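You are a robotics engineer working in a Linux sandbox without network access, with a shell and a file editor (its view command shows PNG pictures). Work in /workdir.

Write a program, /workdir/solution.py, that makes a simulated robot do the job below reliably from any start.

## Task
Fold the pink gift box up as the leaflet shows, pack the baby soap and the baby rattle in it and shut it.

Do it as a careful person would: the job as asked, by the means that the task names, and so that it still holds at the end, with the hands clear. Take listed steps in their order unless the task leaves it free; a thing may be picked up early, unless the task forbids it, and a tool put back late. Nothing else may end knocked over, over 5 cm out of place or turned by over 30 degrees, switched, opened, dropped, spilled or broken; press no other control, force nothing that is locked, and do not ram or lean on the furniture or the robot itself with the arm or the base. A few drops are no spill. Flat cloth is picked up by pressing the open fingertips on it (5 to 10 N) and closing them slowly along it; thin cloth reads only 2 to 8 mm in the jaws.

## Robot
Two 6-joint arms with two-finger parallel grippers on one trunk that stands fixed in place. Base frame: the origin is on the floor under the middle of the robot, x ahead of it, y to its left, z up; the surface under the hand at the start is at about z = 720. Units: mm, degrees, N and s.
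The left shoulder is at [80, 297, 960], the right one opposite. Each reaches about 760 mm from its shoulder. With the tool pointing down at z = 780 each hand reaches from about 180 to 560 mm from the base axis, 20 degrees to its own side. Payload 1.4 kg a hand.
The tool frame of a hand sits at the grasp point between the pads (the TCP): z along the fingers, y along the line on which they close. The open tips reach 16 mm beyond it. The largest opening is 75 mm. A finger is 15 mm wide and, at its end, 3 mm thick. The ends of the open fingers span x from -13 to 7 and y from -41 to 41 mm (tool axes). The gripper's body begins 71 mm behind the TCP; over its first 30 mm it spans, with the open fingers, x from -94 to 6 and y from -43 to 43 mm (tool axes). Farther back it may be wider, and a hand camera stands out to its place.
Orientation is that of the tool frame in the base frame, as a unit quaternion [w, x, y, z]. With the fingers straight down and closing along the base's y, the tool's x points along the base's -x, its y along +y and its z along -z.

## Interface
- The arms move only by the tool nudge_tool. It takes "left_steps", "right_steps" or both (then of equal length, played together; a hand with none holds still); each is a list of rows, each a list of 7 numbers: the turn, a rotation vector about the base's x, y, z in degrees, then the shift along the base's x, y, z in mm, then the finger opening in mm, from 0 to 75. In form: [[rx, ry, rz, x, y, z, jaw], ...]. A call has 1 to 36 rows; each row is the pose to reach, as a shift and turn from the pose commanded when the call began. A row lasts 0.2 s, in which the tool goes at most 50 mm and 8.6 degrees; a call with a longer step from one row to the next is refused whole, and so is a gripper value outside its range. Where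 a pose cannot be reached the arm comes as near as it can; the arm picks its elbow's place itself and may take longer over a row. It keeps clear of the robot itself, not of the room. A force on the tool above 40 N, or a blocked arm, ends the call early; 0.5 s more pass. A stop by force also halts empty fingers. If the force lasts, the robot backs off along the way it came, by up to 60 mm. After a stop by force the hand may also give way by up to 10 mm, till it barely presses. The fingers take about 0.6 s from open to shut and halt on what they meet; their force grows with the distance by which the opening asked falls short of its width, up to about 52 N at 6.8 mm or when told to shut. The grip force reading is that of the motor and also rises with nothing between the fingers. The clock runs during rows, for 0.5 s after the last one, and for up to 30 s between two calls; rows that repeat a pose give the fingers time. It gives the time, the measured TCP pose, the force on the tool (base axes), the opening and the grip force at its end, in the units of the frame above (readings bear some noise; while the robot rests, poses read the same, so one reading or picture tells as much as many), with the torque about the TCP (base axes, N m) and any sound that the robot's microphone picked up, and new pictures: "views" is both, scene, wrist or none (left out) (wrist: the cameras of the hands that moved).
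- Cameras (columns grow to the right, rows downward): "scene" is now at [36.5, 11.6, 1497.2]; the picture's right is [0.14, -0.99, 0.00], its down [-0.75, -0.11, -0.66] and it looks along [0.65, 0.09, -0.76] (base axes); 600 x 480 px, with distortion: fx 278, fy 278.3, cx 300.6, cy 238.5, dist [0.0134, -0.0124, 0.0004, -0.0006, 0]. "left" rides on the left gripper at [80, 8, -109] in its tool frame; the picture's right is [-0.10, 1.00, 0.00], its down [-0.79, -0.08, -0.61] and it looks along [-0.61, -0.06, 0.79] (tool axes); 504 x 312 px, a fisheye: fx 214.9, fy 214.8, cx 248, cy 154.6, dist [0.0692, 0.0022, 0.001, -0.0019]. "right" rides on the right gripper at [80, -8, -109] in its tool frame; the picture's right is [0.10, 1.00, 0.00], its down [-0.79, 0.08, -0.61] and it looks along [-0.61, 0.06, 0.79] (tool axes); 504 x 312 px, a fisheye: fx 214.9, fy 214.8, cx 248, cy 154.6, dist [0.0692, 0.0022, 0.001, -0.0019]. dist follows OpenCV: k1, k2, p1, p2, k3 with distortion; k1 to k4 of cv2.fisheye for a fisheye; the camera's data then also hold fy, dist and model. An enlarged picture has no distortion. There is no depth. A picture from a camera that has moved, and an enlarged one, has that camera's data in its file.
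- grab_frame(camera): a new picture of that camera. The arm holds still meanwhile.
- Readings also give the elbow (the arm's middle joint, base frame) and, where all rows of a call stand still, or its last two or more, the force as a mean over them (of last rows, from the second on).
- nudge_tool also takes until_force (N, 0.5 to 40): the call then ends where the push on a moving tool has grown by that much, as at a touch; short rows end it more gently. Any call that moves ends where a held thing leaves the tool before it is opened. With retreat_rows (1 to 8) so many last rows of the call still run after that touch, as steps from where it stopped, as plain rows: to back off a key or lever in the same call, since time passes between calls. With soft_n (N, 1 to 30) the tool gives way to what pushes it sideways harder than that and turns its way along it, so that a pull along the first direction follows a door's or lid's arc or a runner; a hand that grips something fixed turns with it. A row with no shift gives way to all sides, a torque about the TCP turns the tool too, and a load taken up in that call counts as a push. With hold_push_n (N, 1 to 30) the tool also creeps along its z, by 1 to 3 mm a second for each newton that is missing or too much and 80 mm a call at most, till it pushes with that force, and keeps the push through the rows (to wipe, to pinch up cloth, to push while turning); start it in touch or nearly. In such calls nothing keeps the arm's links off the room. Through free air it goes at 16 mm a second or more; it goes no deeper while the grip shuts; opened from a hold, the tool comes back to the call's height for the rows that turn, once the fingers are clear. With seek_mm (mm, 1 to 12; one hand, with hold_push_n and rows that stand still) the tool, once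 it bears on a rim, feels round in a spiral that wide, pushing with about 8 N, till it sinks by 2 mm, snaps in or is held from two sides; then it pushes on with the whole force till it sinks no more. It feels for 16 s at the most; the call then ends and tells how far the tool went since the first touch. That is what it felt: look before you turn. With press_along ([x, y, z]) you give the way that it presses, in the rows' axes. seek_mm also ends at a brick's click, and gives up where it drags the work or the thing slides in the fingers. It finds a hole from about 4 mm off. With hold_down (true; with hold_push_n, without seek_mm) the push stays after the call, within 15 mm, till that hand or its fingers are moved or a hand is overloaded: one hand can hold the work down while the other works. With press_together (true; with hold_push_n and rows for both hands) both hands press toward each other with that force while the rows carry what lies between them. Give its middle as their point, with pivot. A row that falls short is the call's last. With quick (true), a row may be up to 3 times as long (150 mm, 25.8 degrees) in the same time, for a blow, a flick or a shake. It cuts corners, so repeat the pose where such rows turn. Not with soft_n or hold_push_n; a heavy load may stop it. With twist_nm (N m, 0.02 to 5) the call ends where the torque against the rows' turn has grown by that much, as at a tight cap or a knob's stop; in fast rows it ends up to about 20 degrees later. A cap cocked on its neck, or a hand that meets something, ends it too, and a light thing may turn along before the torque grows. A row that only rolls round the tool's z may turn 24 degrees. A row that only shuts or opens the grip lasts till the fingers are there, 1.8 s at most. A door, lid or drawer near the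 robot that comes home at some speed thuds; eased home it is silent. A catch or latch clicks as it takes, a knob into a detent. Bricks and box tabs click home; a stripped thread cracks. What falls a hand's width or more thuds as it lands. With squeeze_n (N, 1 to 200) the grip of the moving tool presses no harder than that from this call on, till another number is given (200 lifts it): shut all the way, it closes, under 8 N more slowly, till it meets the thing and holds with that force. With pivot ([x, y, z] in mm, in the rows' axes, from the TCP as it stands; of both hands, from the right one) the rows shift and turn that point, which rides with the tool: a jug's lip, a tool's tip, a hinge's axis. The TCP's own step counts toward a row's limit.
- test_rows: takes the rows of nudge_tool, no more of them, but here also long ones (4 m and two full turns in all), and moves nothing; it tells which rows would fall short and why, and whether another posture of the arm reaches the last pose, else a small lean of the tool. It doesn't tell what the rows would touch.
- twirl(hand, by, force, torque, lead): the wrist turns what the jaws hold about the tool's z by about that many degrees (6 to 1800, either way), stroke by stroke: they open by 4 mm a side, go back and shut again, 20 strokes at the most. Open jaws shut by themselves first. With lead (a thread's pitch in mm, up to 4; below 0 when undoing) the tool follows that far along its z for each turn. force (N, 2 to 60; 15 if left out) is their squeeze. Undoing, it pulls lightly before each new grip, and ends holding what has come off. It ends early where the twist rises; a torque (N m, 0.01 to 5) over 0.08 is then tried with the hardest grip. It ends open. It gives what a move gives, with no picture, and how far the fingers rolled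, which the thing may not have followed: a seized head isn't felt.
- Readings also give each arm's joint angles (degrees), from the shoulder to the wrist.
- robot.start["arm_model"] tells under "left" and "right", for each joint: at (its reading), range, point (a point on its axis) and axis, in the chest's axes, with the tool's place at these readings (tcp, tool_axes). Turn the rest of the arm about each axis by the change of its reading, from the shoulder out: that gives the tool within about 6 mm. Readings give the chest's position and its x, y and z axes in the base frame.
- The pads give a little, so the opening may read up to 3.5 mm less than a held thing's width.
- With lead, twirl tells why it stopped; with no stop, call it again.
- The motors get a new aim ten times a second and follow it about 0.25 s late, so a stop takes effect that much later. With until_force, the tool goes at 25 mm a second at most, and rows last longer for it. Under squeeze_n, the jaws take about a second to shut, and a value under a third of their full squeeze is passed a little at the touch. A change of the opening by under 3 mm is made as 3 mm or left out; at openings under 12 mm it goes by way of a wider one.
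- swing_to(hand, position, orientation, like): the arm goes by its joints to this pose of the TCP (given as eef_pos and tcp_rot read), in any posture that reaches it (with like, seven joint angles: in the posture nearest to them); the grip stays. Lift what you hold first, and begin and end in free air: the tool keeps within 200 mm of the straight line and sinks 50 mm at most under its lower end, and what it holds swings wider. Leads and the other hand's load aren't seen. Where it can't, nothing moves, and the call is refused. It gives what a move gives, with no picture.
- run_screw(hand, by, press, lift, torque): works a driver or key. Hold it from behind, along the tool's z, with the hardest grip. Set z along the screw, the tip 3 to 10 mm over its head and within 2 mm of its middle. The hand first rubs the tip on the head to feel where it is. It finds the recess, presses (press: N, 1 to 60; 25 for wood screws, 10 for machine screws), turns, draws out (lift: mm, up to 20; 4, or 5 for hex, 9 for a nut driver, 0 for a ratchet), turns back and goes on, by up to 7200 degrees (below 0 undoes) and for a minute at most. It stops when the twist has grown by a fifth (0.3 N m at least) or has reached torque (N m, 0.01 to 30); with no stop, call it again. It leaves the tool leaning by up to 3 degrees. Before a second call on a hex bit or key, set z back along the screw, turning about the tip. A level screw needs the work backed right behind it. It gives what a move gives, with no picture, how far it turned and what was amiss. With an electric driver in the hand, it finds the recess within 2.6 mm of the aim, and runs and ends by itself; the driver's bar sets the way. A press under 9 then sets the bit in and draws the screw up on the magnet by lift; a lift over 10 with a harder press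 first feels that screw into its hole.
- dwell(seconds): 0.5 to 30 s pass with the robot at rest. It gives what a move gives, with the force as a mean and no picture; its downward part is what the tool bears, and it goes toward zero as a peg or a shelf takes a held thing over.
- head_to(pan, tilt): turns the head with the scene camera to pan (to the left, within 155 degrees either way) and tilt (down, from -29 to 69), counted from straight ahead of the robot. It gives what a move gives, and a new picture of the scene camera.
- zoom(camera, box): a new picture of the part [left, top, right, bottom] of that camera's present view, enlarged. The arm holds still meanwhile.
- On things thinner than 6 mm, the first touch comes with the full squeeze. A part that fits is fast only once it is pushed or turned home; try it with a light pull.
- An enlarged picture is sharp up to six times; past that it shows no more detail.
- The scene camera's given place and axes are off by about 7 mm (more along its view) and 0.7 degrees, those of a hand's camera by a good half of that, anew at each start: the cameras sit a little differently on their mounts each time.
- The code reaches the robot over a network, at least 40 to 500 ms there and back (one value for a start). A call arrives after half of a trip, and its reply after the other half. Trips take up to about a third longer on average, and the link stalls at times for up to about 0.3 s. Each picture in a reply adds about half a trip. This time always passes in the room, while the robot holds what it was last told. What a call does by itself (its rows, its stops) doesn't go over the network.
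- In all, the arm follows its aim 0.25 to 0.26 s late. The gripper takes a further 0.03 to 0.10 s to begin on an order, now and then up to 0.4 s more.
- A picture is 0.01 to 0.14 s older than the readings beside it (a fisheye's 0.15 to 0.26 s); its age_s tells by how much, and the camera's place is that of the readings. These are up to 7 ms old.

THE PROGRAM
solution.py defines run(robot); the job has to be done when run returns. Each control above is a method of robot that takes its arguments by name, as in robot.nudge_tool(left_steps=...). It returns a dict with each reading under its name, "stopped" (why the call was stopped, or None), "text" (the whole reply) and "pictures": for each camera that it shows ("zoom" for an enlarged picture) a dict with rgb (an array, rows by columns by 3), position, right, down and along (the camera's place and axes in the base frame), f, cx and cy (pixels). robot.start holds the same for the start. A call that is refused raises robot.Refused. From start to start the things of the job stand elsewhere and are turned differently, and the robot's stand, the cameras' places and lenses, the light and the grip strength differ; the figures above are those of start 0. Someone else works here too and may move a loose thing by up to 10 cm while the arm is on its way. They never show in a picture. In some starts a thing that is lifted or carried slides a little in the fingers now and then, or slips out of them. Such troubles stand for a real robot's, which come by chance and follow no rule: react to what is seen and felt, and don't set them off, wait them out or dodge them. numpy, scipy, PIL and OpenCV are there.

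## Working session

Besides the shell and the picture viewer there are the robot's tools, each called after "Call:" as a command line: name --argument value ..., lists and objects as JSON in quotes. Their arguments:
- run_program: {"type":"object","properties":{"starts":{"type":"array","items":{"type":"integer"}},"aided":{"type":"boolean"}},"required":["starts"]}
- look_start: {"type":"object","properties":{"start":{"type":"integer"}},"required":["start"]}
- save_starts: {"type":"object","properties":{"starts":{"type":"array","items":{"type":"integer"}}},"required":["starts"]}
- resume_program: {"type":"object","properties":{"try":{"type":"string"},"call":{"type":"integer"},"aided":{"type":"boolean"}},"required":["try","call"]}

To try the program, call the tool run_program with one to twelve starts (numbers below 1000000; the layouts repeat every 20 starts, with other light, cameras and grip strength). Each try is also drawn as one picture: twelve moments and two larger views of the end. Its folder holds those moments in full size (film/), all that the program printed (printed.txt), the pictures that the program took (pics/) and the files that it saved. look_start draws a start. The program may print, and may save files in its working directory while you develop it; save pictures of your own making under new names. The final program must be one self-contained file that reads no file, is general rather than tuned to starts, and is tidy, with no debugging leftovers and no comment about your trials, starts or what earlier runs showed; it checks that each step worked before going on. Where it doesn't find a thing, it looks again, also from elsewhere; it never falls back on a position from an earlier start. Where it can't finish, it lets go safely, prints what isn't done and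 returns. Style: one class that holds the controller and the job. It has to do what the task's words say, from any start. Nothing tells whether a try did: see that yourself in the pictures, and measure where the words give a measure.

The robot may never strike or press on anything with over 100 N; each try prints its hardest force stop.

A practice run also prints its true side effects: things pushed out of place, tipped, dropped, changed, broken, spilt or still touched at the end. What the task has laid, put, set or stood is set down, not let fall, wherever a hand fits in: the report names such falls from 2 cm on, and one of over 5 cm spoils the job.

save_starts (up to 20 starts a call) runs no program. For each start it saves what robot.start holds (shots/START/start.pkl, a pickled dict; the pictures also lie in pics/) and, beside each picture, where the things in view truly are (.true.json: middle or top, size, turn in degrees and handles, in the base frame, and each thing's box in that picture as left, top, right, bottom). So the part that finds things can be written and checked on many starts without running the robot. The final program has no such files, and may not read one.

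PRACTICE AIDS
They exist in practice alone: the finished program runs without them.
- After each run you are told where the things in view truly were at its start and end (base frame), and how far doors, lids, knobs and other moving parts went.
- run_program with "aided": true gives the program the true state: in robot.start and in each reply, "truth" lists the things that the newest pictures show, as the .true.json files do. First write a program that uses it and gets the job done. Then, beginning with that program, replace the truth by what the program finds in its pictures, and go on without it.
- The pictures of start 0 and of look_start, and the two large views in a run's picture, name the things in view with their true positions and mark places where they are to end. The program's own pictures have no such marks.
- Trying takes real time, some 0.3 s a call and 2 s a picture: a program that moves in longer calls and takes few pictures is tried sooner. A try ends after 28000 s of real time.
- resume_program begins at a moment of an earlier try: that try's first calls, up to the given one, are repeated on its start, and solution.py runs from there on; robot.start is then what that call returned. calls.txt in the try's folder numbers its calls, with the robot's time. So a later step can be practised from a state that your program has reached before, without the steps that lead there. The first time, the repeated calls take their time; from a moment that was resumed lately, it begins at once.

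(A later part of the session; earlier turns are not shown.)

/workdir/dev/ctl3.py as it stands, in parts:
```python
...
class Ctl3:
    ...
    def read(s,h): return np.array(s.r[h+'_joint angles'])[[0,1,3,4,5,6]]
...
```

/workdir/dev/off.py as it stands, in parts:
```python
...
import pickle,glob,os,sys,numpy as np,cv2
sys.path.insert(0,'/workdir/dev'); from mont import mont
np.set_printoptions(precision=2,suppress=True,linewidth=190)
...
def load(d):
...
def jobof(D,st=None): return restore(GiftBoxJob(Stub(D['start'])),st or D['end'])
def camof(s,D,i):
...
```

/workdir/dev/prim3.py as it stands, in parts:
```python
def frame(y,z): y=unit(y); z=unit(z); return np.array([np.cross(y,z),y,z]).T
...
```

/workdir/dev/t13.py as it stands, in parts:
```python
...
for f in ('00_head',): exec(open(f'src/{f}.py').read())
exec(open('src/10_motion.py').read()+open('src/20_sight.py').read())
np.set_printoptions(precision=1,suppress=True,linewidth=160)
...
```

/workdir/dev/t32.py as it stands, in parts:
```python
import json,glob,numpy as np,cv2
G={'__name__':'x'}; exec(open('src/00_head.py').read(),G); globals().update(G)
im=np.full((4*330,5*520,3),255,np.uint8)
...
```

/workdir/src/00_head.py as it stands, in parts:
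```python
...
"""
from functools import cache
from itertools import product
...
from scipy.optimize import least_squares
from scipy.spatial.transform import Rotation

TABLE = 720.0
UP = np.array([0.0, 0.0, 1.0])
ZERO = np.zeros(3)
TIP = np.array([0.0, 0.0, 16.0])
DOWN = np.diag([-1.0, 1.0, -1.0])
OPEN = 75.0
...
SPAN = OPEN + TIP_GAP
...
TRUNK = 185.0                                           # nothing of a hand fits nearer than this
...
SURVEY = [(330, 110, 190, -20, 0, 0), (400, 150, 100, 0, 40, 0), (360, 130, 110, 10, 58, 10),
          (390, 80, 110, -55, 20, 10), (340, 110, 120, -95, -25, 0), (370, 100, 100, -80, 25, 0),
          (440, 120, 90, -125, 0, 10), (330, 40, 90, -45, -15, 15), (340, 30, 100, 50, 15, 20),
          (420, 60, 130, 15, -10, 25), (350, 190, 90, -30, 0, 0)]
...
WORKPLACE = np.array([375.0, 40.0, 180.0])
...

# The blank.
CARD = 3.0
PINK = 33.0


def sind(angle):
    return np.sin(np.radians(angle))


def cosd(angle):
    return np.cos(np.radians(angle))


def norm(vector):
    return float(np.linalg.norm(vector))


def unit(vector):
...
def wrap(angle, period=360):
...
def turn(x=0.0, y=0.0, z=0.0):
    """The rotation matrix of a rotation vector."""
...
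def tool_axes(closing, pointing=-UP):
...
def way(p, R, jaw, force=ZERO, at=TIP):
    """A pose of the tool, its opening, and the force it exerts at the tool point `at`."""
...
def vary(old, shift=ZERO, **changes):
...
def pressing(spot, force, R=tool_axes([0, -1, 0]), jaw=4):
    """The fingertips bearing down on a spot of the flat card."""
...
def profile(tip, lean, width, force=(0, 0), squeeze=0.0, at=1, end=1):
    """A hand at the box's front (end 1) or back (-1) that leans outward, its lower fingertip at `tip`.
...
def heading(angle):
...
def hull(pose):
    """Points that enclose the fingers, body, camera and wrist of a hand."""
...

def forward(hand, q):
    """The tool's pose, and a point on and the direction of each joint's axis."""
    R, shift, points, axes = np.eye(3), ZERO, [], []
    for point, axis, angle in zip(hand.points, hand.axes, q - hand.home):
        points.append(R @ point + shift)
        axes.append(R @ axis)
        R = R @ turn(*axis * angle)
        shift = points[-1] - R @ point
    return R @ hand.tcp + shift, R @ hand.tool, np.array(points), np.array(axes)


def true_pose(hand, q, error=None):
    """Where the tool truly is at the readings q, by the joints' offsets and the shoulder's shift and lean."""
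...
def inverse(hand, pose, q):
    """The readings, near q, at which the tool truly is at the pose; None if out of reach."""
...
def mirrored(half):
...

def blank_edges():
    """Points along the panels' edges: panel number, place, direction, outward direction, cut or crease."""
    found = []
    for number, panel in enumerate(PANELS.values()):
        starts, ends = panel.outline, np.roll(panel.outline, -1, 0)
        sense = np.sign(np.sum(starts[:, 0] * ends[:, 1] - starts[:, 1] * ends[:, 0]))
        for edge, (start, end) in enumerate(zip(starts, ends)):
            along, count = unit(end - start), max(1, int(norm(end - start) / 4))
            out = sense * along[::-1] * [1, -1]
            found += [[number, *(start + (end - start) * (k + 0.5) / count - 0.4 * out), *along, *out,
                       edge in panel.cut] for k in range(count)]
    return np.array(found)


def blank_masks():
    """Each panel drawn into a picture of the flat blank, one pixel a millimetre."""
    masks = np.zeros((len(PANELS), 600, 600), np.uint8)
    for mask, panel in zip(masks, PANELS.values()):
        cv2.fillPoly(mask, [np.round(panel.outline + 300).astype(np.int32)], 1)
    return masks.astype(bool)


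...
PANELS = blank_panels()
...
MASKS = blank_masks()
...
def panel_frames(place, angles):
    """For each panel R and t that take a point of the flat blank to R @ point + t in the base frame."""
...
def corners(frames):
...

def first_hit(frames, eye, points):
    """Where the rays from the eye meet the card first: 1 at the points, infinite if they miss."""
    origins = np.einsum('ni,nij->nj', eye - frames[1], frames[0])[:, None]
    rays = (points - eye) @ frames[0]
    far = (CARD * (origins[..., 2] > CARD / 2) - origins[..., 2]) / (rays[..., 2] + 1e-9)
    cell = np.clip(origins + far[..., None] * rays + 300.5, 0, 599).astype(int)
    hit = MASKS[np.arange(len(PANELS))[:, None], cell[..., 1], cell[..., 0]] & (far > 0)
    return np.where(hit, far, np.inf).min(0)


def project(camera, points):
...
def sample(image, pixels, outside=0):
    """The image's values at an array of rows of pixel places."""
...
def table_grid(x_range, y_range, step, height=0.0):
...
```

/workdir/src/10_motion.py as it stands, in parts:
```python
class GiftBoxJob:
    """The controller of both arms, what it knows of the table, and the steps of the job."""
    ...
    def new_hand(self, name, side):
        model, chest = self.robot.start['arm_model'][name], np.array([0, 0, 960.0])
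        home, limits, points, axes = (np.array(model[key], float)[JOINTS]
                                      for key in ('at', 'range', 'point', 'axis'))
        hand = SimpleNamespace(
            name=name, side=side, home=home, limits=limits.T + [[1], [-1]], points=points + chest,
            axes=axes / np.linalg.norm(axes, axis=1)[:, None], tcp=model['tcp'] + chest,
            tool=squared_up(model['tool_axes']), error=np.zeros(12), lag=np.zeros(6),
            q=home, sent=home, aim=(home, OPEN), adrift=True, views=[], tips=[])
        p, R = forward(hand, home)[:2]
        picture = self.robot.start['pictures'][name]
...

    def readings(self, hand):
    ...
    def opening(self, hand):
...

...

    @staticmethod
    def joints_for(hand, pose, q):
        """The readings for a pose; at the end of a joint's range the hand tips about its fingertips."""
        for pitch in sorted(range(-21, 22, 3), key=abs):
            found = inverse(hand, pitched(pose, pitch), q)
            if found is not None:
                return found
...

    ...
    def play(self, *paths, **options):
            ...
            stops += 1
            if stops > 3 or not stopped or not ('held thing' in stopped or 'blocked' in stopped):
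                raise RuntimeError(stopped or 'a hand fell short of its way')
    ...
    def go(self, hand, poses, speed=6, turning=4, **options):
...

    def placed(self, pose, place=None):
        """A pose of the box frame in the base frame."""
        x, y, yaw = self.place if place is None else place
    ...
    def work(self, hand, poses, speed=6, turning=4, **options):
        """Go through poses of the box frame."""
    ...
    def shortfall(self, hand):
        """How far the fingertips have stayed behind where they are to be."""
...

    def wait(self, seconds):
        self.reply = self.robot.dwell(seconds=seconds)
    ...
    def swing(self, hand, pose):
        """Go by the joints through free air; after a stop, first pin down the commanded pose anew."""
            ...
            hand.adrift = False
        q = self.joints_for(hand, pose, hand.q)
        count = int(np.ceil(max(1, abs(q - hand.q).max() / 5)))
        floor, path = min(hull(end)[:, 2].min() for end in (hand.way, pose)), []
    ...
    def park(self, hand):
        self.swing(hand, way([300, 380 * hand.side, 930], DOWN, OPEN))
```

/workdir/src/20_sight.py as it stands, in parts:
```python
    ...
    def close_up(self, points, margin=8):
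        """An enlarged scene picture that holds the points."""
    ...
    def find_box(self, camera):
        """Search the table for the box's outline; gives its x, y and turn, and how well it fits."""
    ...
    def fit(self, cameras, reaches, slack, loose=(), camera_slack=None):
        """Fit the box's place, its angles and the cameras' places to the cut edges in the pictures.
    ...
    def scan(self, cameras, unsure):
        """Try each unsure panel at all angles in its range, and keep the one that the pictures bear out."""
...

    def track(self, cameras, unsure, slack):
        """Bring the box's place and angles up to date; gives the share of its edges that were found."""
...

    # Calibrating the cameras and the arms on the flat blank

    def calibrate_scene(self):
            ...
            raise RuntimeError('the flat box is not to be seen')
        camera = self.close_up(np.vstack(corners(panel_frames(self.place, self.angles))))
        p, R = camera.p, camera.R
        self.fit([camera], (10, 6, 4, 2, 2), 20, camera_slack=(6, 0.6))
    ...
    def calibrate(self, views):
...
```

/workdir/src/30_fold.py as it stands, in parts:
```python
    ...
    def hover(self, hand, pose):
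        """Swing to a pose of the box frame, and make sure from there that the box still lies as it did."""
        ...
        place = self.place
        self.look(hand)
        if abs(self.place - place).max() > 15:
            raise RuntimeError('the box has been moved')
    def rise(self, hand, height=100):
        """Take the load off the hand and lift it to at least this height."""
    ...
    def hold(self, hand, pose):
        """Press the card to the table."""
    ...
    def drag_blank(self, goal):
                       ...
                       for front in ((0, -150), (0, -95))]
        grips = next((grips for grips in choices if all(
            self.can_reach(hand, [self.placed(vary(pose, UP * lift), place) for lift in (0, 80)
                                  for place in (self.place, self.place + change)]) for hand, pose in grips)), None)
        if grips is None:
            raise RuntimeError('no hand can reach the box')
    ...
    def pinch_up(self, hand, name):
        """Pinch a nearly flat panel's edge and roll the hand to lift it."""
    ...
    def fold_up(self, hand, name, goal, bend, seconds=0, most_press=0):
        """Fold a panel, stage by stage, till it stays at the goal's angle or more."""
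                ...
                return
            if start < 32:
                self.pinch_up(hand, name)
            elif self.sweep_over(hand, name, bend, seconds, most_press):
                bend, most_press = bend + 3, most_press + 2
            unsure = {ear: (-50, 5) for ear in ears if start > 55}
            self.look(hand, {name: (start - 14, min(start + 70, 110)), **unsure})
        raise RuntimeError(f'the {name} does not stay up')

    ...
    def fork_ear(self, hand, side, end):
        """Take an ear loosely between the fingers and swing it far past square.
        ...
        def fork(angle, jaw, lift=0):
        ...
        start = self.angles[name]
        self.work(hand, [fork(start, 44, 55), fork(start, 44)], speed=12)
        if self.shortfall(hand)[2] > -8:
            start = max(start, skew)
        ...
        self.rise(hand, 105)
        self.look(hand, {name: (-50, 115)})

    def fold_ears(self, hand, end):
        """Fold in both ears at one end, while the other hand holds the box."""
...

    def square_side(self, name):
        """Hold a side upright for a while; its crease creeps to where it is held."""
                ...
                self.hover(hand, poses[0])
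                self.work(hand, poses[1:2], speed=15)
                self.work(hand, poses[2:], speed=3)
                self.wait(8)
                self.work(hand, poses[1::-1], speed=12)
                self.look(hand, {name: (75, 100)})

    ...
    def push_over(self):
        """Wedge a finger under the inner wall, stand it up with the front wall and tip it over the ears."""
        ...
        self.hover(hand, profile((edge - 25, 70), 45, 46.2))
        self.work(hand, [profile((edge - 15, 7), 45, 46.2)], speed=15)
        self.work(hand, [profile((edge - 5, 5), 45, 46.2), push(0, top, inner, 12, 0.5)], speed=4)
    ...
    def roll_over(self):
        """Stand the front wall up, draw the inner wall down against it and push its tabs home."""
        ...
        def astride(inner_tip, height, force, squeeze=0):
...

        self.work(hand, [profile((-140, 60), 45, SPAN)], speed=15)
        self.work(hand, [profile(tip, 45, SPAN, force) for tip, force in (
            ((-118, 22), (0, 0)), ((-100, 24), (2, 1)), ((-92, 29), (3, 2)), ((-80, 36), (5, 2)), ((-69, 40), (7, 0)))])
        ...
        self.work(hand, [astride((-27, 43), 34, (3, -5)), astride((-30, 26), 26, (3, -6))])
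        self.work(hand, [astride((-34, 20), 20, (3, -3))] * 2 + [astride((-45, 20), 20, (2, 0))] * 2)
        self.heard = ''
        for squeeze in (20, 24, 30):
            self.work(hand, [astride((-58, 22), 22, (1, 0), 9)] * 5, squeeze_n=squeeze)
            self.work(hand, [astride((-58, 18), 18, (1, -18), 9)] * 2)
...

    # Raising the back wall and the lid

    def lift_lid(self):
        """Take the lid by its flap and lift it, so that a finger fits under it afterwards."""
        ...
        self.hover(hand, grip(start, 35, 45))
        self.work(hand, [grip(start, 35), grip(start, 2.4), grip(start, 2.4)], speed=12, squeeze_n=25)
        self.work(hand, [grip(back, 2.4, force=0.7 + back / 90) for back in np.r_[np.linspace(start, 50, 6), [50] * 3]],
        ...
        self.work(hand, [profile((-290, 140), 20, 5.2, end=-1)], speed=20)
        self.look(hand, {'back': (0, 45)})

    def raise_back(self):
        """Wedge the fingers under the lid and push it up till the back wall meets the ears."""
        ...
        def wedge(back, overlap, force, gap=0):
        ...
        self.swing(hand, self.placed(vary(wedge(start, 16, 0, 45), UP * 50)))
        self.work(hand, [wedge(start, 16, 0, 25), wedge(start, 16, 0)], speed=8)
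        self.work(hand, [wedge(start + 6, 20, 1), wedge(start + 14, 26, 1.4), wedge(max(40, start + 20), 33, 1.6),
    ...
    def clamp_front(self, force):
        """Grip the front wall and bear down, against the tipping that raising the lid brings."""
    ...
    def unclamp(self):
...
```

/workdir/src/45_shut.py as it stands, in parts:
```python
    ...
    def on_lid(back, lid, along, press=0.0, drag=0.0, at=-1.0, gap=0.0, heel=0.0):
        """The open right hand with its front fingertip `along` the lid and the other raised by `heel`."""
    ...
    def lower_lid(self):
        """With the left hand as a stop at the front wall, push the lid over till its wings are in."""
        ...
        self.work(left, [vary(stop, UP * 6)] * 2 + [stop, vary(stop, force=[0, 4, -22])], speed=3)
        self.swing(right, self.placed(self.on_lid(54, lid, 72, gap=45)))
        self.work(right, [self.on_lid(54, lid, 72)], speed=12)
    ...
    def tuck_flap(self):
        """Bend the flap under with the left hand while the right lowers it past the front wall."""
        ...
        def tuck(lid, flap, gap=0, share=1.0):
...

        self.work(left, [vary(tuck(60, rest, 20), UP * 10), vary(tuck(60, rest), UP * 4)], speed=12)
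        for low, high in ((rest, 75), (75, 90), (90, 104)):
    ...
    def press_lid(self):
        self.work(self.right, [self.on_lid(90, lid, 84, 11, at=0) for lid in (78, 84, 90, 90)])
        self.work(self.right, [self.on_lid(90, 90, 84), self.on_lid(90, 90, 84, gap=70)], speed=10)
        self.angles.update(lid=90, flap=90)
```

View /workdir/pics/m.png

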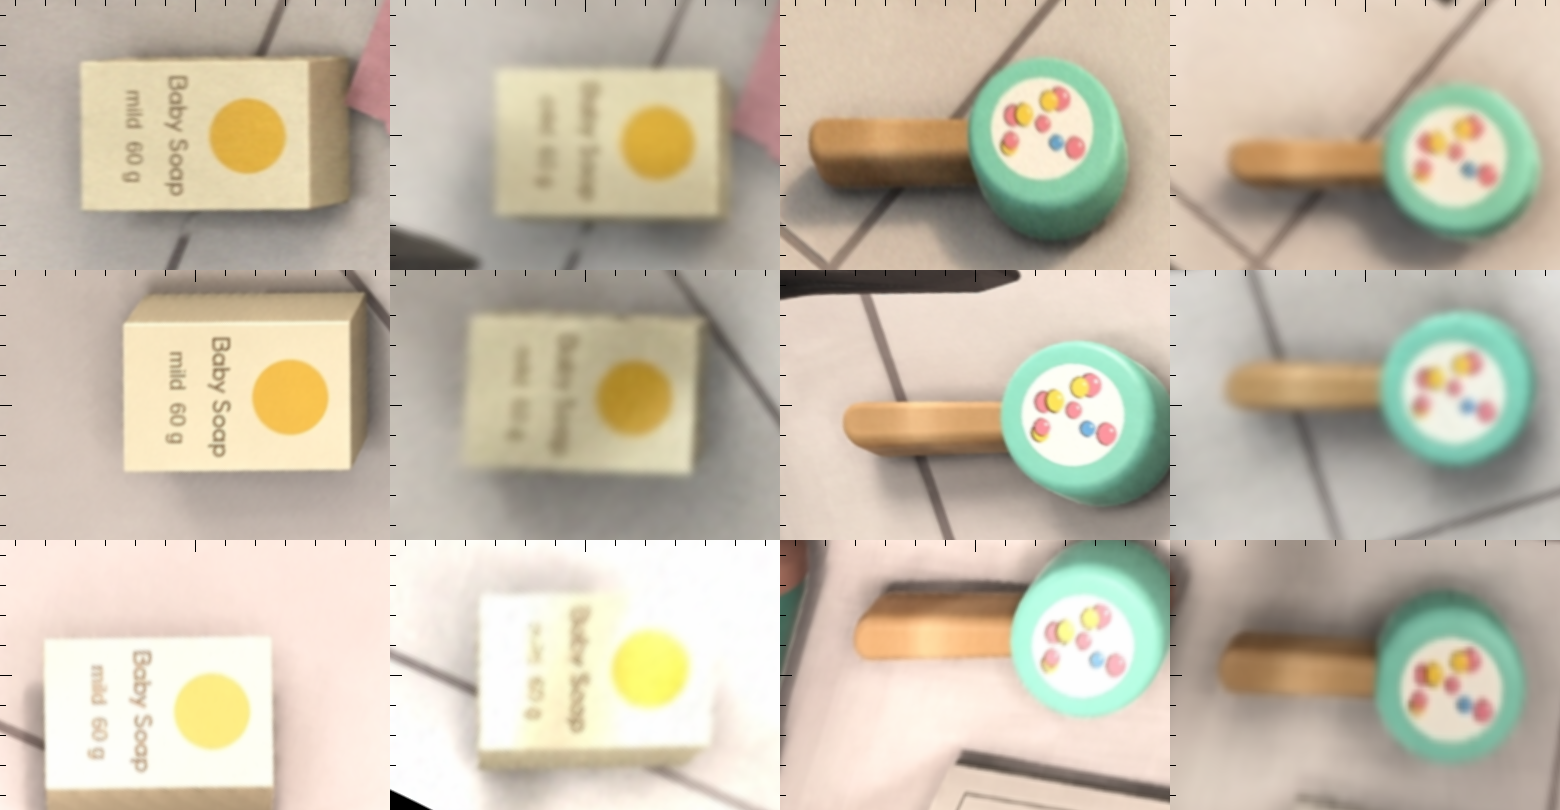

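```bash
cd /workdir && python3 - <<'E'
def sub(p,*pairs):
    s=open(p).read()
    for a,b in pairs:
        if isinstance(a,tuple): a=s[s.index(a[0]):s.index(a[1])] if a[1] else s[s.index(a[0]):]
        assert a in s,(p,a); s=s.replace(a,b)
    open(p,'w').write(s)
open('dev/sub.py','w').write('''def sub(p,*pairs):
    s=open(p).read()
    for a,b in pairs:
        if isinstance(a,tuple): i=s.index(a[0]); a=s[i:s.index(a[1],i)] if a[1] else s[i:]
        assert a in s,(p,a); s=s.replace(a,b)
    open(p,'w').write(s)
''')
sub('src/00_head.py',
("from scipy.spatial.transform","from scipy.spatial import ConvexHull\nfrom scipy.spatial.transform"),
("""PINK = 33.0

""","""PINK = 33.0

# The things to pack. Each has a round mark on its top, and its frame lies under the mark's middle.
# grips: how far along y, how turned and how wide; seats: x, y and turn in the box frame.
THINGS_TOP = 18.5
SOAP = dict(name='baby soap', mark=12.5, tint=lambda r, g, b: np.minimum(r, g) - b, squeeze=7,
            outline=[(25, -55.5), (25, 20.5)], grips=[(-17.5, 0, 50), (-17.5, 180, 50)],
            seats=[(-35, 17.5, 0), (-35, -17.5, 180)])
RATTLE = dict(name='baby rattle', mark=17, tint=lambda r, g, b: np.minimum(r - g, 0), squeeze=14,
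              outline=[(7, -80), (7, -25), (18, -18), (26, 0), (18, 18)],
              grips=[(-48, 0, 14), (-48, 180, 14)] + [(0, yaw, 52) for yaw in (0, 180, 35, -35, 145, -145)],
              seats=[(40, -21, 200), (40, 29, -20)])

"""),
("def forward(hand, q):",'''def clearance(pose, points):
    """How near the points come to the hand or to its camera."""
    outer = hull(pose)
    on_camera = (outer - pose.p) @ pose.R[:, 0] > 50
    faces = ConvexHull(outer[~on_camera]).equations
    return min((points @ faces[:, :3].T + faces[:, 3]).max(1).min(initial=np.inf),
               np.linalg.norm(points - pose.p - pose.R @ [85, 0, -118], axis=1).min(initial=np.inf) - 24)


def forward(hand, q):'''),
(("def blank_edges():","def blank_masks"),'''def rim(outline):
    """Points along an outline: the number of the edge, place, direction and outward direction."""
    starts, ends, found = outline, np.roll(outline, -1, 0), []
    sense = np.sign(np.sum(starts[:, 0] * ends[:, 1] - starts[:, 1] * ends[:, 0]))
    for edge, (start, end) in enumerate(zip(starts, ends)):
        along, count = unit(end - start), max(1, int(norm(end - start) / 4))
        found += [[edge, *(start + (end - start) * (k + 0.5) / count), *along, *(sense * along[::-1] * [1, -1])]
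                  for k in range(count)]
    return np.array(found)


def blank_edges():
    """Points along the panels' edges: panel number, place, direction, outward direction, cut or crease."""
    return np.array([[number, *(row[1:3] - 0.4 * row[5:]), *row[3:], row[0] in panel.cut]
                     for number, panel in enumerate(PANELS.values()) for row in rim(panel.outline)])


'''),
("def first_hit(",'''def raised_card(frames):
    """Points all over those parts of the card that stand up from the table."""
    points = np.vstack([(np.argwhere(mask.T[::3, ::3]) * 3 - 300) @ R[:, :2].T + R[:, 2] * CARD / 2 + t
                        for mask, R, t in zip(MASKS, *frames)])
    return points[points[:, 2] > TABLE + 8]


def laid_at(points, place, height):
    """Points of a frame that lies on the table at this x, y and turn, in the base frame."""
    return points @ turn(z=place[2])[:, :2].T + [*place[:2], TABLE + height]


def first_hit('''))

sub('src/10_motion.py',
("""        self.heard = ''

""","""        self.unsure = {}
        self.things = [SimpleNamespace(**{**thing, 'outline': rim(np.array(mirrored(thing['outline']), float))},
                                       hand=hand, place=None) for thing, hand in zip((SOAP, RATTLE), self.hands)]
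        self.heard = ''

"""),
("adrift=True, views=[]","adrift=True, loaded=False, views=[]"),
("if stops > 3 or not stopped or not ('held thing' in stopped or 'blocked' in stopped):",
 "harmless = any(cause in (stopped or '') for cause in ('held thing', 'blocked'))\n            if stops > 3 or not harmless or any(hand.loaded for hand in self.hands):"),
("    def placed(",'''    def set_jaw(self, hand, jaw, rows=2, **options):
        """Open or shut the fingers of a hand that stands still."""
        self.go(hand, [vary(hand.way, jaw=jaw)] * rows, **options)

    def placed('''),
('"""A pose of the box frame in the base frame."""','"""A pose of the box frame, or of another frame on the table, in the base frame."""'),
(("    @staticmethod\n    def can_reach","    def wait("),'''    @staticmethod
    def can_reach(hand, poses, obstacles):
        return all(hull(pose)[:, 0].min() > TRUNK and inverse(hand, pose, hand.home) is not None
                   and clearance(pose, obstacles) > 3 for pose in poses)

'''),
("q = self.joints_for(hand, pose, hand.q)\n        count","q = self.joints_for(hand, pose, hand.home)\n        count"),
("way([300, 380 * hand.side, 930], DOWN, OPEN)","way([290, 420 * hand.side, 940], DOWN, OPEN)"))

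sub('src/20_sight.py',
(("    def track(","    # Calibrating"),'''    def track(self, cameras, slack):
        """Bring the box's place and its unsure angles up to date; tells whether the pictures agree."""
        loose = {name: 3 for name, angle in self.angles.items() if abs(angle) > 1 or name in self.unsure}
        known = {name: angle for name, angle in self.angles.items() if name not in self.unsure}
        before = self.place, dict(self.angles)
        self.fit(cameras, (3 * slack, 2 * slack, 6, 4), slack, {**loose, **dict.fromkeys(self.unsure, 40)})
        self.angles.update(known)
        self.scan(cameras, self.unsure)
        found = self.fit(cameras, (5, 3, 2, 2), slack, loose)[0] > 0.4
        if found:
            self.angles.update(known)
            self.unsure = {}
        else:
            self.place, self.angles = before
        return found

    def box_close_up(self, margin=8):
        return self.close_up(np.vstack(corners(panel_frames(self.place, self.angles))), margin)

    def look(self, hand=None, slack=4):
        """Measure the box anew, with the panels for which `self.unsure` gives a range of angles."""
        self.wait(0.5)
        if self.track([self.box_close_up()] + ([self.camera(hand)] if hand else []), slack):
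            return
        self.place, _ = self.find_box(self.camera())
        if not self.track([self.box_close_up(20)], 6):
            raise RuntimeError('the box is not to be seen as it should be')

'''),
("camera = self.close_up(np.vstack(corners(panel_frames(self.place, self.angles))))\n        p, R","camera = self.box_close_up()\n        p, R"))

sub('src/30_fold.py',
("""        grips = next((grips for grips in choices if all(
            self.can_reach(hand, [self.placed(vary(pose, UP * lift), place) for lift in (0, 80)
                                  for place in (self.place, self.place + change)]) for hand, pose in grips)), None)
""","""        ends = [(place, raised_card(panel_frames(place, self.angles))) for place in (self.place, self.place + change)]
        grips = next((grips for grips in choices if all(
            self.can_reach(hand, [self.placed(vary(pose, UP * lift), place) for lift in (0, 80)], card)
            for hand, pose in grips for place, card in ends)), None)
"""),
("""            if start < 32:
                self.pinch_up(hand, name)""","""            self.unsure = {name: (start - 14, min(start + 70, 110)), **{ear: (-50, 5) for ear in ears if start > 55}}
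            if start < 32:
                self.pinch_up(hand, name)"""),
("""            unsure = {ear: (-50, 5) for ear in ears if start > 55}
            self.look(hand, {name: (start - 14, min(start + 70, 110)), **unsure})
""","""            self.look(hand)
"""),
("""        self.work(hand, [fork(start, 44, 55), fork(start, 44)], speed=12)
""","""        self.unsure = {f'{side} side': (78, 98), name: (-50, 115)}
        self.work(hand, [fork(start, 44, 55), fork(start, 44)], speed=12)
"""),
("self.look(hand, {name: (-50, 115)})","self.look(hand)"),
(("    def fold_ears(","    def square_side"),""),
("""                self.work(hand, poses[1:2], speed=15)
""","""                self.unsure = {name: (78, 98)}
                self.work(hand, poses[1:2], speed=15)
"""),
("self.look(hand, {name: (75, 100)})","self.look(hand)"),
(("        self.work(hand, [astride((-34, 20), 20, (3, -3))] * 2 +","    # Raising the back"),'''        self.work(hand, [astride((-34, 20), 20, (3, -3))] * 2)
        self.set_jaw(hand, 22)
        self.work(hand, [astride((-45, 20), 20, (2, 0))])
        for squeeze in (24, 30):
            self.set_jaw(hand, 0, 5, squeeze_n=squeeze)
            for height, push in ((22, 0), (18, 18), (14, 30), (12, 0)):
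                self.work(hand, [astride((-58, height), height, (1, -push), 9)] * 2, squeeze_n=squeeze)
            self.work(hand, [astride((-53, 10), 10, (0, 0), -4)] * 2 + [astride((-53, 22), 22, (0, 0), -4)] * 2)
            if 'click' in self.heard:
                break
        self.rise(hand, 110)

    def press_tabs(self):
        """Bear down on the front wall's top, right over its tabs."""
        hand, pose = self.left, vary(pressing((0, -62), 30, tool_axes([-1, 0, 0]), OPEN), UP * 54)
        self.hover(hand, vary(pose, UP * 30, force=ZERO))
        self.work(hand, [vary(pose, force=ZERO)] + [pose] * 5, speed=4)
        self.rise(hand, 110)

'''),
("""        self.work(hand, [grip(start, 35), grip""","""        self.unsure = {'back': (0, 45), 'lid': (0, 20)}
        self.work(hand, [grip(start, 35), grip"""),
("self.look(hand, {'back': (0, 45)})","self.look(hand)"),
("""        self.work(hand, [wedge(start, 16, 0, 25)""","""        self.unsure = {'back': (0, 65), 'lid': (0, 24)}
        self.work(hand, [wedge(start, 16, 0, 25)"""))
E
cat > src/40_pack.py <<'E'
    # Finding and carrying the things

    @staticmethod
    def find_thing(camera, thing, middle, reach):
        """Search a square of the table for the round mark on a thing, then for its outline round the mark."""
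        grid = table_grid(*np.add.outer(middle, [-reach, reach]), 1, THINGS_TOP)
        pixels = project(camera, grid)
        rgb = sample(camera.rgb, pixels)
        tint = thing.tint(*np.moveaxis(rgb, 2, 0)) / (rgb.max(2) + 1)
        tint[sample(camera.clear, pixels) < 0.99] = np.nan
        inner, outer = (np.array([np.roll(tint, np.round(radius * heading(angle)).astype(int), (0, 1))
                                  for angle in range(0, 360, 20)]) for radius in thing.mark + np.array([-2.5, 2.5]))
        contrast = np.sort(np.nan_to_num(inner - outer), 0)[2:9].mean(0)
        x, y, _ = grid[np.unravel_index(contrast.argmax(), contrast.shape)]
        if contrast.max() < 0.1:
            return False
        probes = thing.outline[:, 1:3] + np.array([-2, 2])[:, None, None] * thing.outline[:, 5:]

        def support(yaw):
            pixels = project(camera, laid_at(probes, (x, y, yaw), THINGS_TOP))
            inside, outside = sample(camera.rgb, pixels)
            step = np.linalg.norm(inside - outside, axis=1) / (np.linalg.norm(inside, axis=1) + 1)
            return np.mean(np.tanh(step / 0.15) * sample(camera.clear, pixels).min(0))

        thing.place = np.array([x, y, max(range(-180, 180), key=support)])
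        return True

    def locate(self, thing):
        """Find a thing with the scene camera; failing that, with the hands' cameras from above."""
        side = thing.hand.side
        squares = [] if thing.place is None else [(thing.place[:2], 120)]
        for middle, reach in squares + [((490, y * side), 270) for y in (300, 0, -300)]:
            camera = self.close_up(laid_at(reach * np.array(list(product((-1, 1), repeat=2))), (*middle, 0), 0))
            if self.find_thing(camera, thing, middle, reach):
                return
        for hand, y in product(self.hands[::side], (400, 160)):
            self.swing(hand, way([370, y * hand.side, TABLE + 240], DOWN, OPEN))
            self.wait(0.5)
            found = self.find_thing(self.camera(hand), thing, (470, y * hand.side), 270)
            self.park(hand)
            if found:
                return
        raise RuntimeError(f'the {thing.name} is not to be seen')

    def is_packed(self, thing):
        outline = laid_at(thing.outline[:, 1:3], thing.place, 0) - [*self.place[:2], TABLE]
        x, y, _ = (outline @ turn(z=self.place[2])).T
        return abs(x).max() < 76 and y.min() > -55 and y.max() < 63

    def seats(self, thing):
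        return [(*laid_at(np.array(seat[:2]), self.place, 0)[:2], self.place[2] + seat[2]) for seat in thing.seats]

    def stands(self, thing):
        """Ways to lay a thing down on the barest spot of table beside the workplace."""
        side, step = thing.hand.side, 3
        grid = table_grid((260, 540), (310, 490), step) * [1, side, 1]
        camera = self.close_up(grid)
        pixels = project(camera, grid)
        rgb = sample(camera.rgb, pixels)
        hue = rgb / (rgb.sum(2, keepdims=True) + 1)
        odd = (abs(hue - np.median(hue, (0, 1))).sum(2) > 0.07) | (sample(camera.clear, pixels) < 0.5)
        cost = cv2.blur(odd.astype(np.float32), (35, 45))
        cost += np.hypot(grid[..., 0] - 400, grid[..., 1] - 390 * side) / 2000
        inner = np.s_[22:-22, 22:-22]
        x, y, _ = grid[inner].reshape(-1, 3)[cost[inner].argmin()]
        offset = (thing.outline[:, 2].min() + thing.outline[:, 2].max()) / 2
        return [(*laid_at(np.array([0, -offset]), (x, y, yaw), 0)[:2], yaw)
                for yaw in (90, -90, 60, 120, -60, -120, 30, 150, -30, -150, 0, 180)]

    def plan_carry(self, thing, goals):
        """A grip, a goal and a height to carry at with which the hand stays in reach and clear of all else.

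        Tall things may stand behind this one, so the hand does not reach much beyond it.
        """
        hand, start = thing.hand, thing.place
        obstacles = np.vstack([raised_card(panel_frames(self.place, self.angles))] + [
            laid_at(other.outline[:, 1:3], other.place, THINGS_TOP + CARD)
            for other in self.things if other is not thing and other.place is not None])
        farthest = max(540, laid_at(thing.outline[:, 1:3], start, 0)[:, 0].max() + 30)
        for roll, pitch, (y, yaw, width) in product((0, 9, -9), (10, 0, 22, 34, 45, -15), thing.grips):
            R = turn(z=yaw) @ tool_axes([1, 0, 0]) @ turn(y=-pitch) @ turn(x=roll)
            height = 2.5 + 6 * abs(sind(pitch)) + (width + 12) / 2 * abs(sind(roll))
            grip = way([0, y, height] - R @ TIP, R, width + 12)
            pick = self.placed(vary(grip, jaw=min(OPEN, width + 26)), start)
            if (hull(pick) @ [1, 0, -0.3]).max() + 0.3 * TABLE > farthest or not self.can_reach(hand, [pick], obstacles):
                continue
            for goal in goals:
                put = self.placed(grip, goal)
                under = np.linspace(pick.p[:2], put.p[:2], 12)
                near = np.linalg.norm(obstacles[:, None, :2] - under, axis=2).min(1) < 100
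                lift = UP * (obstacles[near, 2].max(initial=TABLE + 10) + 22 - TABLE)
                if self.can_reach(hand, [put, vary(put, lift), vary(pick, lift)], obstacles):
                    return SimpleNamespace(grip=grip, width=width, goal=goal, lift=lift)
        return None

    def touch_down(self, hand, pose, force):
        """Lower the hand till it bears on something; gives how far above the pose that is."""
        self.go(hand, [vary(pose, UP * 8)], speed=10)
        self.go(hand, [vary(pose, force=-UP * force)] * 2, speed=3)
        return -self.shortfall(hand)[2]

    def pick_up(self, thing, plan):
        """Look at the thing once more from close by, grip it and lift it; tells whether it was still there."""
        hand, seen = thing.hand, thing.place
        pick = self.placed(vary(plan.grip, jaw=OPEN), seen)
        above = vary(pick, plan.lift if plan.lift[2] > 70 else -70 * pick.R[:, 2])
        self.swing(hand, vary(above, [min(0, 400 - above.p[0]), 0, max(0, TABLE + 150 - above.p[2])]))
        self.go(hand, [above], speed=15)
        self.wait(0.5)
        if not self.find_thing(self.camera(hand), thing, seen[:2], 70) or abs(wrap(thing.place - seen)).max() > 20:
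            return False
        pick = self.placed(vary(plan.grip, jaw=min(OPEN, plan.width + 26)), thing.place)
        self.go(hand, [vary(pick, UP * min(60, above.p[2] - pick.p[2]))], speed=15)
        floor = self.touch_down(hand, vary(pick, -UP * 2.5), 8)
        if floor > 10:
            raise RuntimeError(f'the fingers have not got down beside the {thing.name}')
        self.go(hand, [vary(pick, UP * floor)] * 2)
        self.set_jaw(hand, 0, squeeze_n=thing.squeeze)
        self.set_jaw(hand, 0, 4)
        self.check_grip(thing, plan)
        hand.loaded = True
        self.go(hand, [vary(hand.way, UP * 15)], speed=4)
        self.go(hand, [vary(pick, plan.lift, jaw=0)], speed=12)
        self.check_grip(thing, plan)
        return True

    def check_grip(self, thing, plan):
        if abs(self.opening(thing.hand) - plan.width) > 6:
            raise RuntimeError(f'the {thing.name} is not between the fingers')

    def put_down(self, thing, plan):
        hand, put = thing.hand, self.placed(vary(plan.grip, jaw=0), plan.goal)
        self.swing(hand, vary(put, plan.lift))
        self.check_grip(thing, plan)
        floor = self.touch_down(hand, put, 4)
        self.go(hand, [vary(put, UP * (floor - 1))] * 2)
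        hand.loaded, thing.place = False, np.array(plan.goal)
        self.set_jaw(hand, plan.grip.jaw, 4)
        self.go(hand, [vary(hand.way, UP * 25)], speed=5)
        self.go(hand, [vary(put, UP * max(70, plan.lift[2]), jaw=plan.grip.jaw)], speed=15)

    def carry(self, thing, into_box):
        """Move a thing into the box if that is asked and one grip will do, or else to a stand."""
        plan = into_box and self.plan_carry(thing, self.seats(thing)) or self.plan_carry(thing, self.stands(thing))
        if not plan:
            raise RuntimeError(f'the {thing.name} is out of reach')
        if self.pick_up(thing, plan):
            self.put_down(thing, plan)
        self.park(thing.hand)

E
cat > src/50_job.py <<'E'
    # The job

    def centre_box(self, slack=(16, 25, 4)):
        """Slide the box to the workplace unless it lies near enough."""
        for _ in range(7):
            if (abs(wrap(self.place - WORKPLACE)) < slack).all():
                return
            (self.carry_tray if self.angles['front'] > 84 else self.drag_blank)(WORKPLACE)
        raise RuntimeError('the box does not follow the hands')

    def get_bearings(self):
        self.calibrate_scene()
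        self.calibrate(4)

    def make_room(self):
        """Lay the things aside, out of the way of the blank and of the hands that fold it."""
        for thing in self.things:
            for _ in range(5):
                self.locate(thing)
                if abs(thing.place[1]) > 345 and thing.place[0] > 0:
                    break
                self.carry(thing, into_box=False)
            else:
                raise RuntimeError(f'the {thing.name} is still in the way')

    def lay_out_blank(self):
        self.look(slack=8)
        self.centre_box((10, 12, 3))
        self.calibrate(len(SURVEY))

    def fold_sides(self):
        """Fold up both sides. The inner wall is lifted a little first, so that a finger fits under it later."""
        for name, *how in (('inner', 7, 124), ('right side', 88, 158, 6, 17), ('left side', 88, 158, 6, 17)):
            self.look()
            if self.angles[name] < how[0]:
                self.centre_box()
                self.fold_up(self.left, name, *how)
        self.park(self.left)

    def fold_ears(self):
        """Fold in the ears at each end with one hand, while the other holds the box."""
        for end, hand, holder, spot in (
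                ('back', self.right, self.left, pressing((0, -95), 17, turn(x=28) @ tool_axes([0, -1, 0]))),
                ('front', self.left, self.right, pressing((0, 200), 16, jaw=OPEN))):
            self.look()
            self.centre_box()
            self.hold(holder, spot)
            for side, _ in product(('right', 'left'), range(4)):
                if self.angles[f'{side} {end} ear'] < 82:
                    self.fork_ear(hand, side, end)
            self.park(hand)
            self.rise(holder)
            self.park(holder)
        if min(angle for name, angle in self.angles.items() if 'ear' in name) < 78:
            raise RuntimeError('an ear does not stay in')

    def fold_front(self):
        """Raise the front wall, roll it over the ears and make sure that its tabs have clicked home."""
        self.look()
        if self.angles['front'] < 84:
            for name in ('right side', 'left side'):
                self.square_side(name)
            self.park(self.left)
            self.hold(self.right, pressing((11, 22), 20, turn(z=14) @ tool_axes([-1, 0, 0]) @ turn(y=28)))
            self.heard = ''
            if self.angles['front'] < 20:
                self.push_over()
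            self.roll_over()
            self.rise(self.right)
            self.park(self.right)
            self.park(self.left)
            self.look()
        if 'click' not in self.heard and self.angles['front'] > 84:
            self.press_tabs()
            self.park(self.left)
        if 'click' not in self.heard or self.angles['front'] < 84:
            raise RuntimeError('the tabs have not clicked home')
        self.angles.update(dict.fromkeys(('front', 'right side', 'left side', 'right front ear', 'left front ear'), 90),
                           top=82, inner=98)

    def fold_wings_and_flap(self):
        for name, *how in (('right wing', 86, 158, 5, 10), ('left wing', 86, 158, 5, 10), ('flap', 55, 107, 7)):
            self.look()
            if self.angles[name] < how[0]:
                self.centre_box((14, 20, 3))
                self.fold_up(self.right, name, *how)
                self.park(self.right)

    def fold_back(self):
        """Raise the back wall. It springs back half way till the shut lid holds it."""
        self.look()
        self.centre_box((10, 12, 3))
        self.clamp_front(10)
        if self.angles['back'] + self.angles['lid'] < 10:
            self.lift_lid()
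        self.raise_back()
        self.unclamp()
        self.park(self.left)
        self.park(self.right)
        self.look()
        if self.angles['back'] < 28:
            raise RuntimeError('the back wall has not come up')

    def pack(self):
        for _ in range(8):
            self.look()
            for thing in self.things:
                self.locate(thing)
            outside = [thing for thing in self.things if not self.is_packed(thing)]
            if not outside:
                return
            self.carry(outside[0], into_box=True)
        raise RuntimeError('the things do not lie in the box')

    def shut(self):
        """Lower the lid, tuck its flap in and press it home; then see that it stays so by itself."""
        self.look()
        if self.angles['back'] + self.angles['lid'] < 174:
            self.centre_box()
            self.lower_lid()
            self.look(self.left)
            self.tuck_flap()
            self.look(self.left)
            if self.angles['flap'] < 78:
                raise RuntimeError('the flap has stayed outside')
            self.press_lid()
            self.park(self.left)
            self.park(self.right)
        self.wait(10)
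        self.unsure = {'back': (40, 92), 'lid': (0, 96)}
        self.look()
        if self.angles['back'] + self.angles['lid'] < 174:
            raise RuntimeError('the lid does not stay shut')

    def let_go(self):
        """From wherever the hands are: lower what they still carry, open them a little and draw them back."""
        for hand in self.hands:
            hand.q = self.readings(hand)
            hand.way = way(*true_pose(hand, hand.q), hand.way.jaw)
            hand.aim = hand.q, hand.way.jaw
        for hand in self.hands:
            loaded, hand.loaded = hand.loaded, False
            with suppress(RuntimeError, self.robot.Refused):
                if loaded and self.opening(hand) > 8:
                    self.go(hand, [vary(hand.way, UP * (TABLE + 21 - hand.way.p[2]))], until_force=12)
            with suppress(RuntimeError, self.robot.Refused):
                hand.q = self.readings(hand)
                hand.way = way(*true_pose(hand, hand.q), min(OPEN, self.opening(hand) + 14))
                self.set_jaw(hand, hand.way.jaw, 4)
                if hand.way.p[2] < TABLE + 170:
                    self.go(hand, [vary(hand.way, -40 * hand.way.R[:, 2])])
                    self.rise(hand, 130)
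        for hand in self.hands:
            with suppress(RuntimeError, self.robot.Refused):
                self.park(hand)

    def run(self):
        steps = {'find the box': self.get_bearings, 'make room': self.make_room, 'lay out the blank': self.lay_out_blank,
                 'fold up the sides': self.fold_sides, 'fold in the ears': self.fold_ears,
                 'lock the front wall': self.fold_front, 'fold the wings and the flap': self.fold_wings_and_flap,
                 'raise the back wall': self.fold_back, 'pack the things': self.pack, 'shut the lid': self.shut}
        for number, (name, step) in enumerate(steps.items()):
            for _ in range(5):
                try:
                    step()
                    break
                except (RuntimeError, self.robot.Refused) as trouble:
                    print(f'Trouble in the step "{name}": {trouble}')
                    self.let_go()
            else:
                print('Not done:', '; '.join(list(steps)[number:]))
                return
        print('The box is folded, packed and shut.')


def run(robot):
    GiftBoxJob(robot).run()
E
python3 - <<'E'
import sys; sys.path.insert(0,'/workdir/dev')
from sub import sub
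sub('/workdir/src/00_head.py',("from functools","from contextlib import suppress\nfrom functools"))
sub('/workdir/src/50_job.py',(" and thing.place[0] > 0",""))
sub('/workdir/src/30_fold.py',
("""        self.work(hand, [profile((edge - 15, 7)""","""        self.unsure = ROLLED
        self.work(hand, [profile((edge - 15, 7)"""),
("""        self.work(hand, [profile((-140, 60), 45, SPAN)], speed=15)
""","""        self.swing(hand, self.placed(profile((-140, 60), 45, SPAN)))
        self.angles.update(front=90, top=82, inner=98)
        self.unsure = ROLLED
"""))
sub('/workdir/src/00_head.py',("# The blank.\n","# The angles at which the three strips of the front wall may be once a hand has been at them.\nROLLED = {'front': (0, 92), 'top': (0, 96), 'inner': (0, 112)}\n\n# The blank.\n"))
sub('/workdir/src/45_shut.py',
("        self.swing(right, self.placed(self.on_lid(54","        self.unsure = {'back': (30, 92), 'lid': (0, 96), 'flap': (40, 110)}\n        self.swing(right, self.placed(self.on_lid(54"),
("        self.work(left, [vary(tuck(60, rest, 20)","        self.unsure = {'back': (30, 92), 'lid': (0, 96), 'flap': (40, 110)}\n        self.work(left, [vary(tuck(60, rest, 20)"),
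("        self.work(self.right, [self.on_lid(90, lid, 84, 11","        self.unsure = {'back': (30, 92), 'lid': (0, 96)}\n        self.work(self.right, [self.on_lid(90, lid, 84, 11"),
("self.angles.update(lid=90, flap=90)","self.angles.update(back=88, lid=93, flap=87)"))
E
cat > dev/t35.py <<'E'
from off import *
import time
for st in (0,4,8,13,15):
    D=load(f'runs/043_start{st}'); s=jobof(D); I=[i for i,e in enumerate(D['log']) if e['reply']['pictures']][-6:]
    for k in range(6):
        th=s.things[k//3]; cam=camof(s,D,I[k]); t=D['log'][I[k]]['true'][th.name[5:]]; off=(17.5,27)[k//3]
        m=laid_at(np.array([0,off]),(t[0],t[1],t[3]),0)[:2]; t0=time.time()
        ok=s.find_thing(cam,th,m+10,70); o=s.things[1-k//3]
        print(st,th.name,k%3,ok,wrap(th.place-[*m,t[3]]),'false' if s.find_thing(cam,o,m,200) else '',round(time.time()-t0,2))
E
python3 dev/t35.py
```

```text
0 baby soap 0 True [ 0.  0. -1.]  0.19
0 baby soap 1 True [-7.  0.  0.]  0.16
0 baby soap 2 True [-6.  0.  0.]  0.15
0 baby rattle 0 True [5. 1. 4.]  0.15
0 baby rattle 1 True [-7.  3.  2.]  0.15
0 baby rattle 2 True [  -6.    0. -117.]  0.16
4 baby soap 0 True [-13.   7.  -1.]  0.16
4 baby soap 1 True [-1. -3. -2.]  0.15
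4 baby soap 2 True [-2. -1. -1.]  0.15
4 baby rattle 0 True [-4.  5.  2.] false 0.21
4 baby rattle 1 True [-4. -3. -3.] false 0.21
4 baby rattle 2 True [-4. -2. -3.] false 0.24
8 baby soap 0 True [3. 1. 0.]  0.14
8 baby soap 1 True [-7.  1. -2.]  0.16
8 baby soap 2 True [-5.  0. -1.]  0.15
8 baby rattle 0 True [5. 3. 3.]  0.15
8 baby rattle 1 True [-6. -3.  4.]  0.15
8 baby rattle 2 True [-3.  2.  5.]  0.15
13 baby soap 0 True [ 6.  5. -1.]  0.15
13 baby soap 1 True [-12.   2.   0.]  0.15
13 baby soap 2 True [-12.  -3. -95.]  0.13
13 baby rattle 0 True [12.  6.  4.] false 0.18
13 baby rattle 1 True [-17.   6.   0.] false 0.18
13 baby rattle 2 False [-17.   6.   0.] false 0.13
15 baby soap 0 True [-16.   6.   1.]  0.13
15 baby soap 1 True [ 4. -3.  1.]  0.13
15 baby soap 2 True [ 9. -4.  1.]  0.14
15 baby rattle 0 True [-10.   8.  -4.]  0.15
15 baby rattle 1 True [ 5.  2. -6.] false 0.22
15 baby rattle 2 True [ 1.  1. -8.] false 0.22
```

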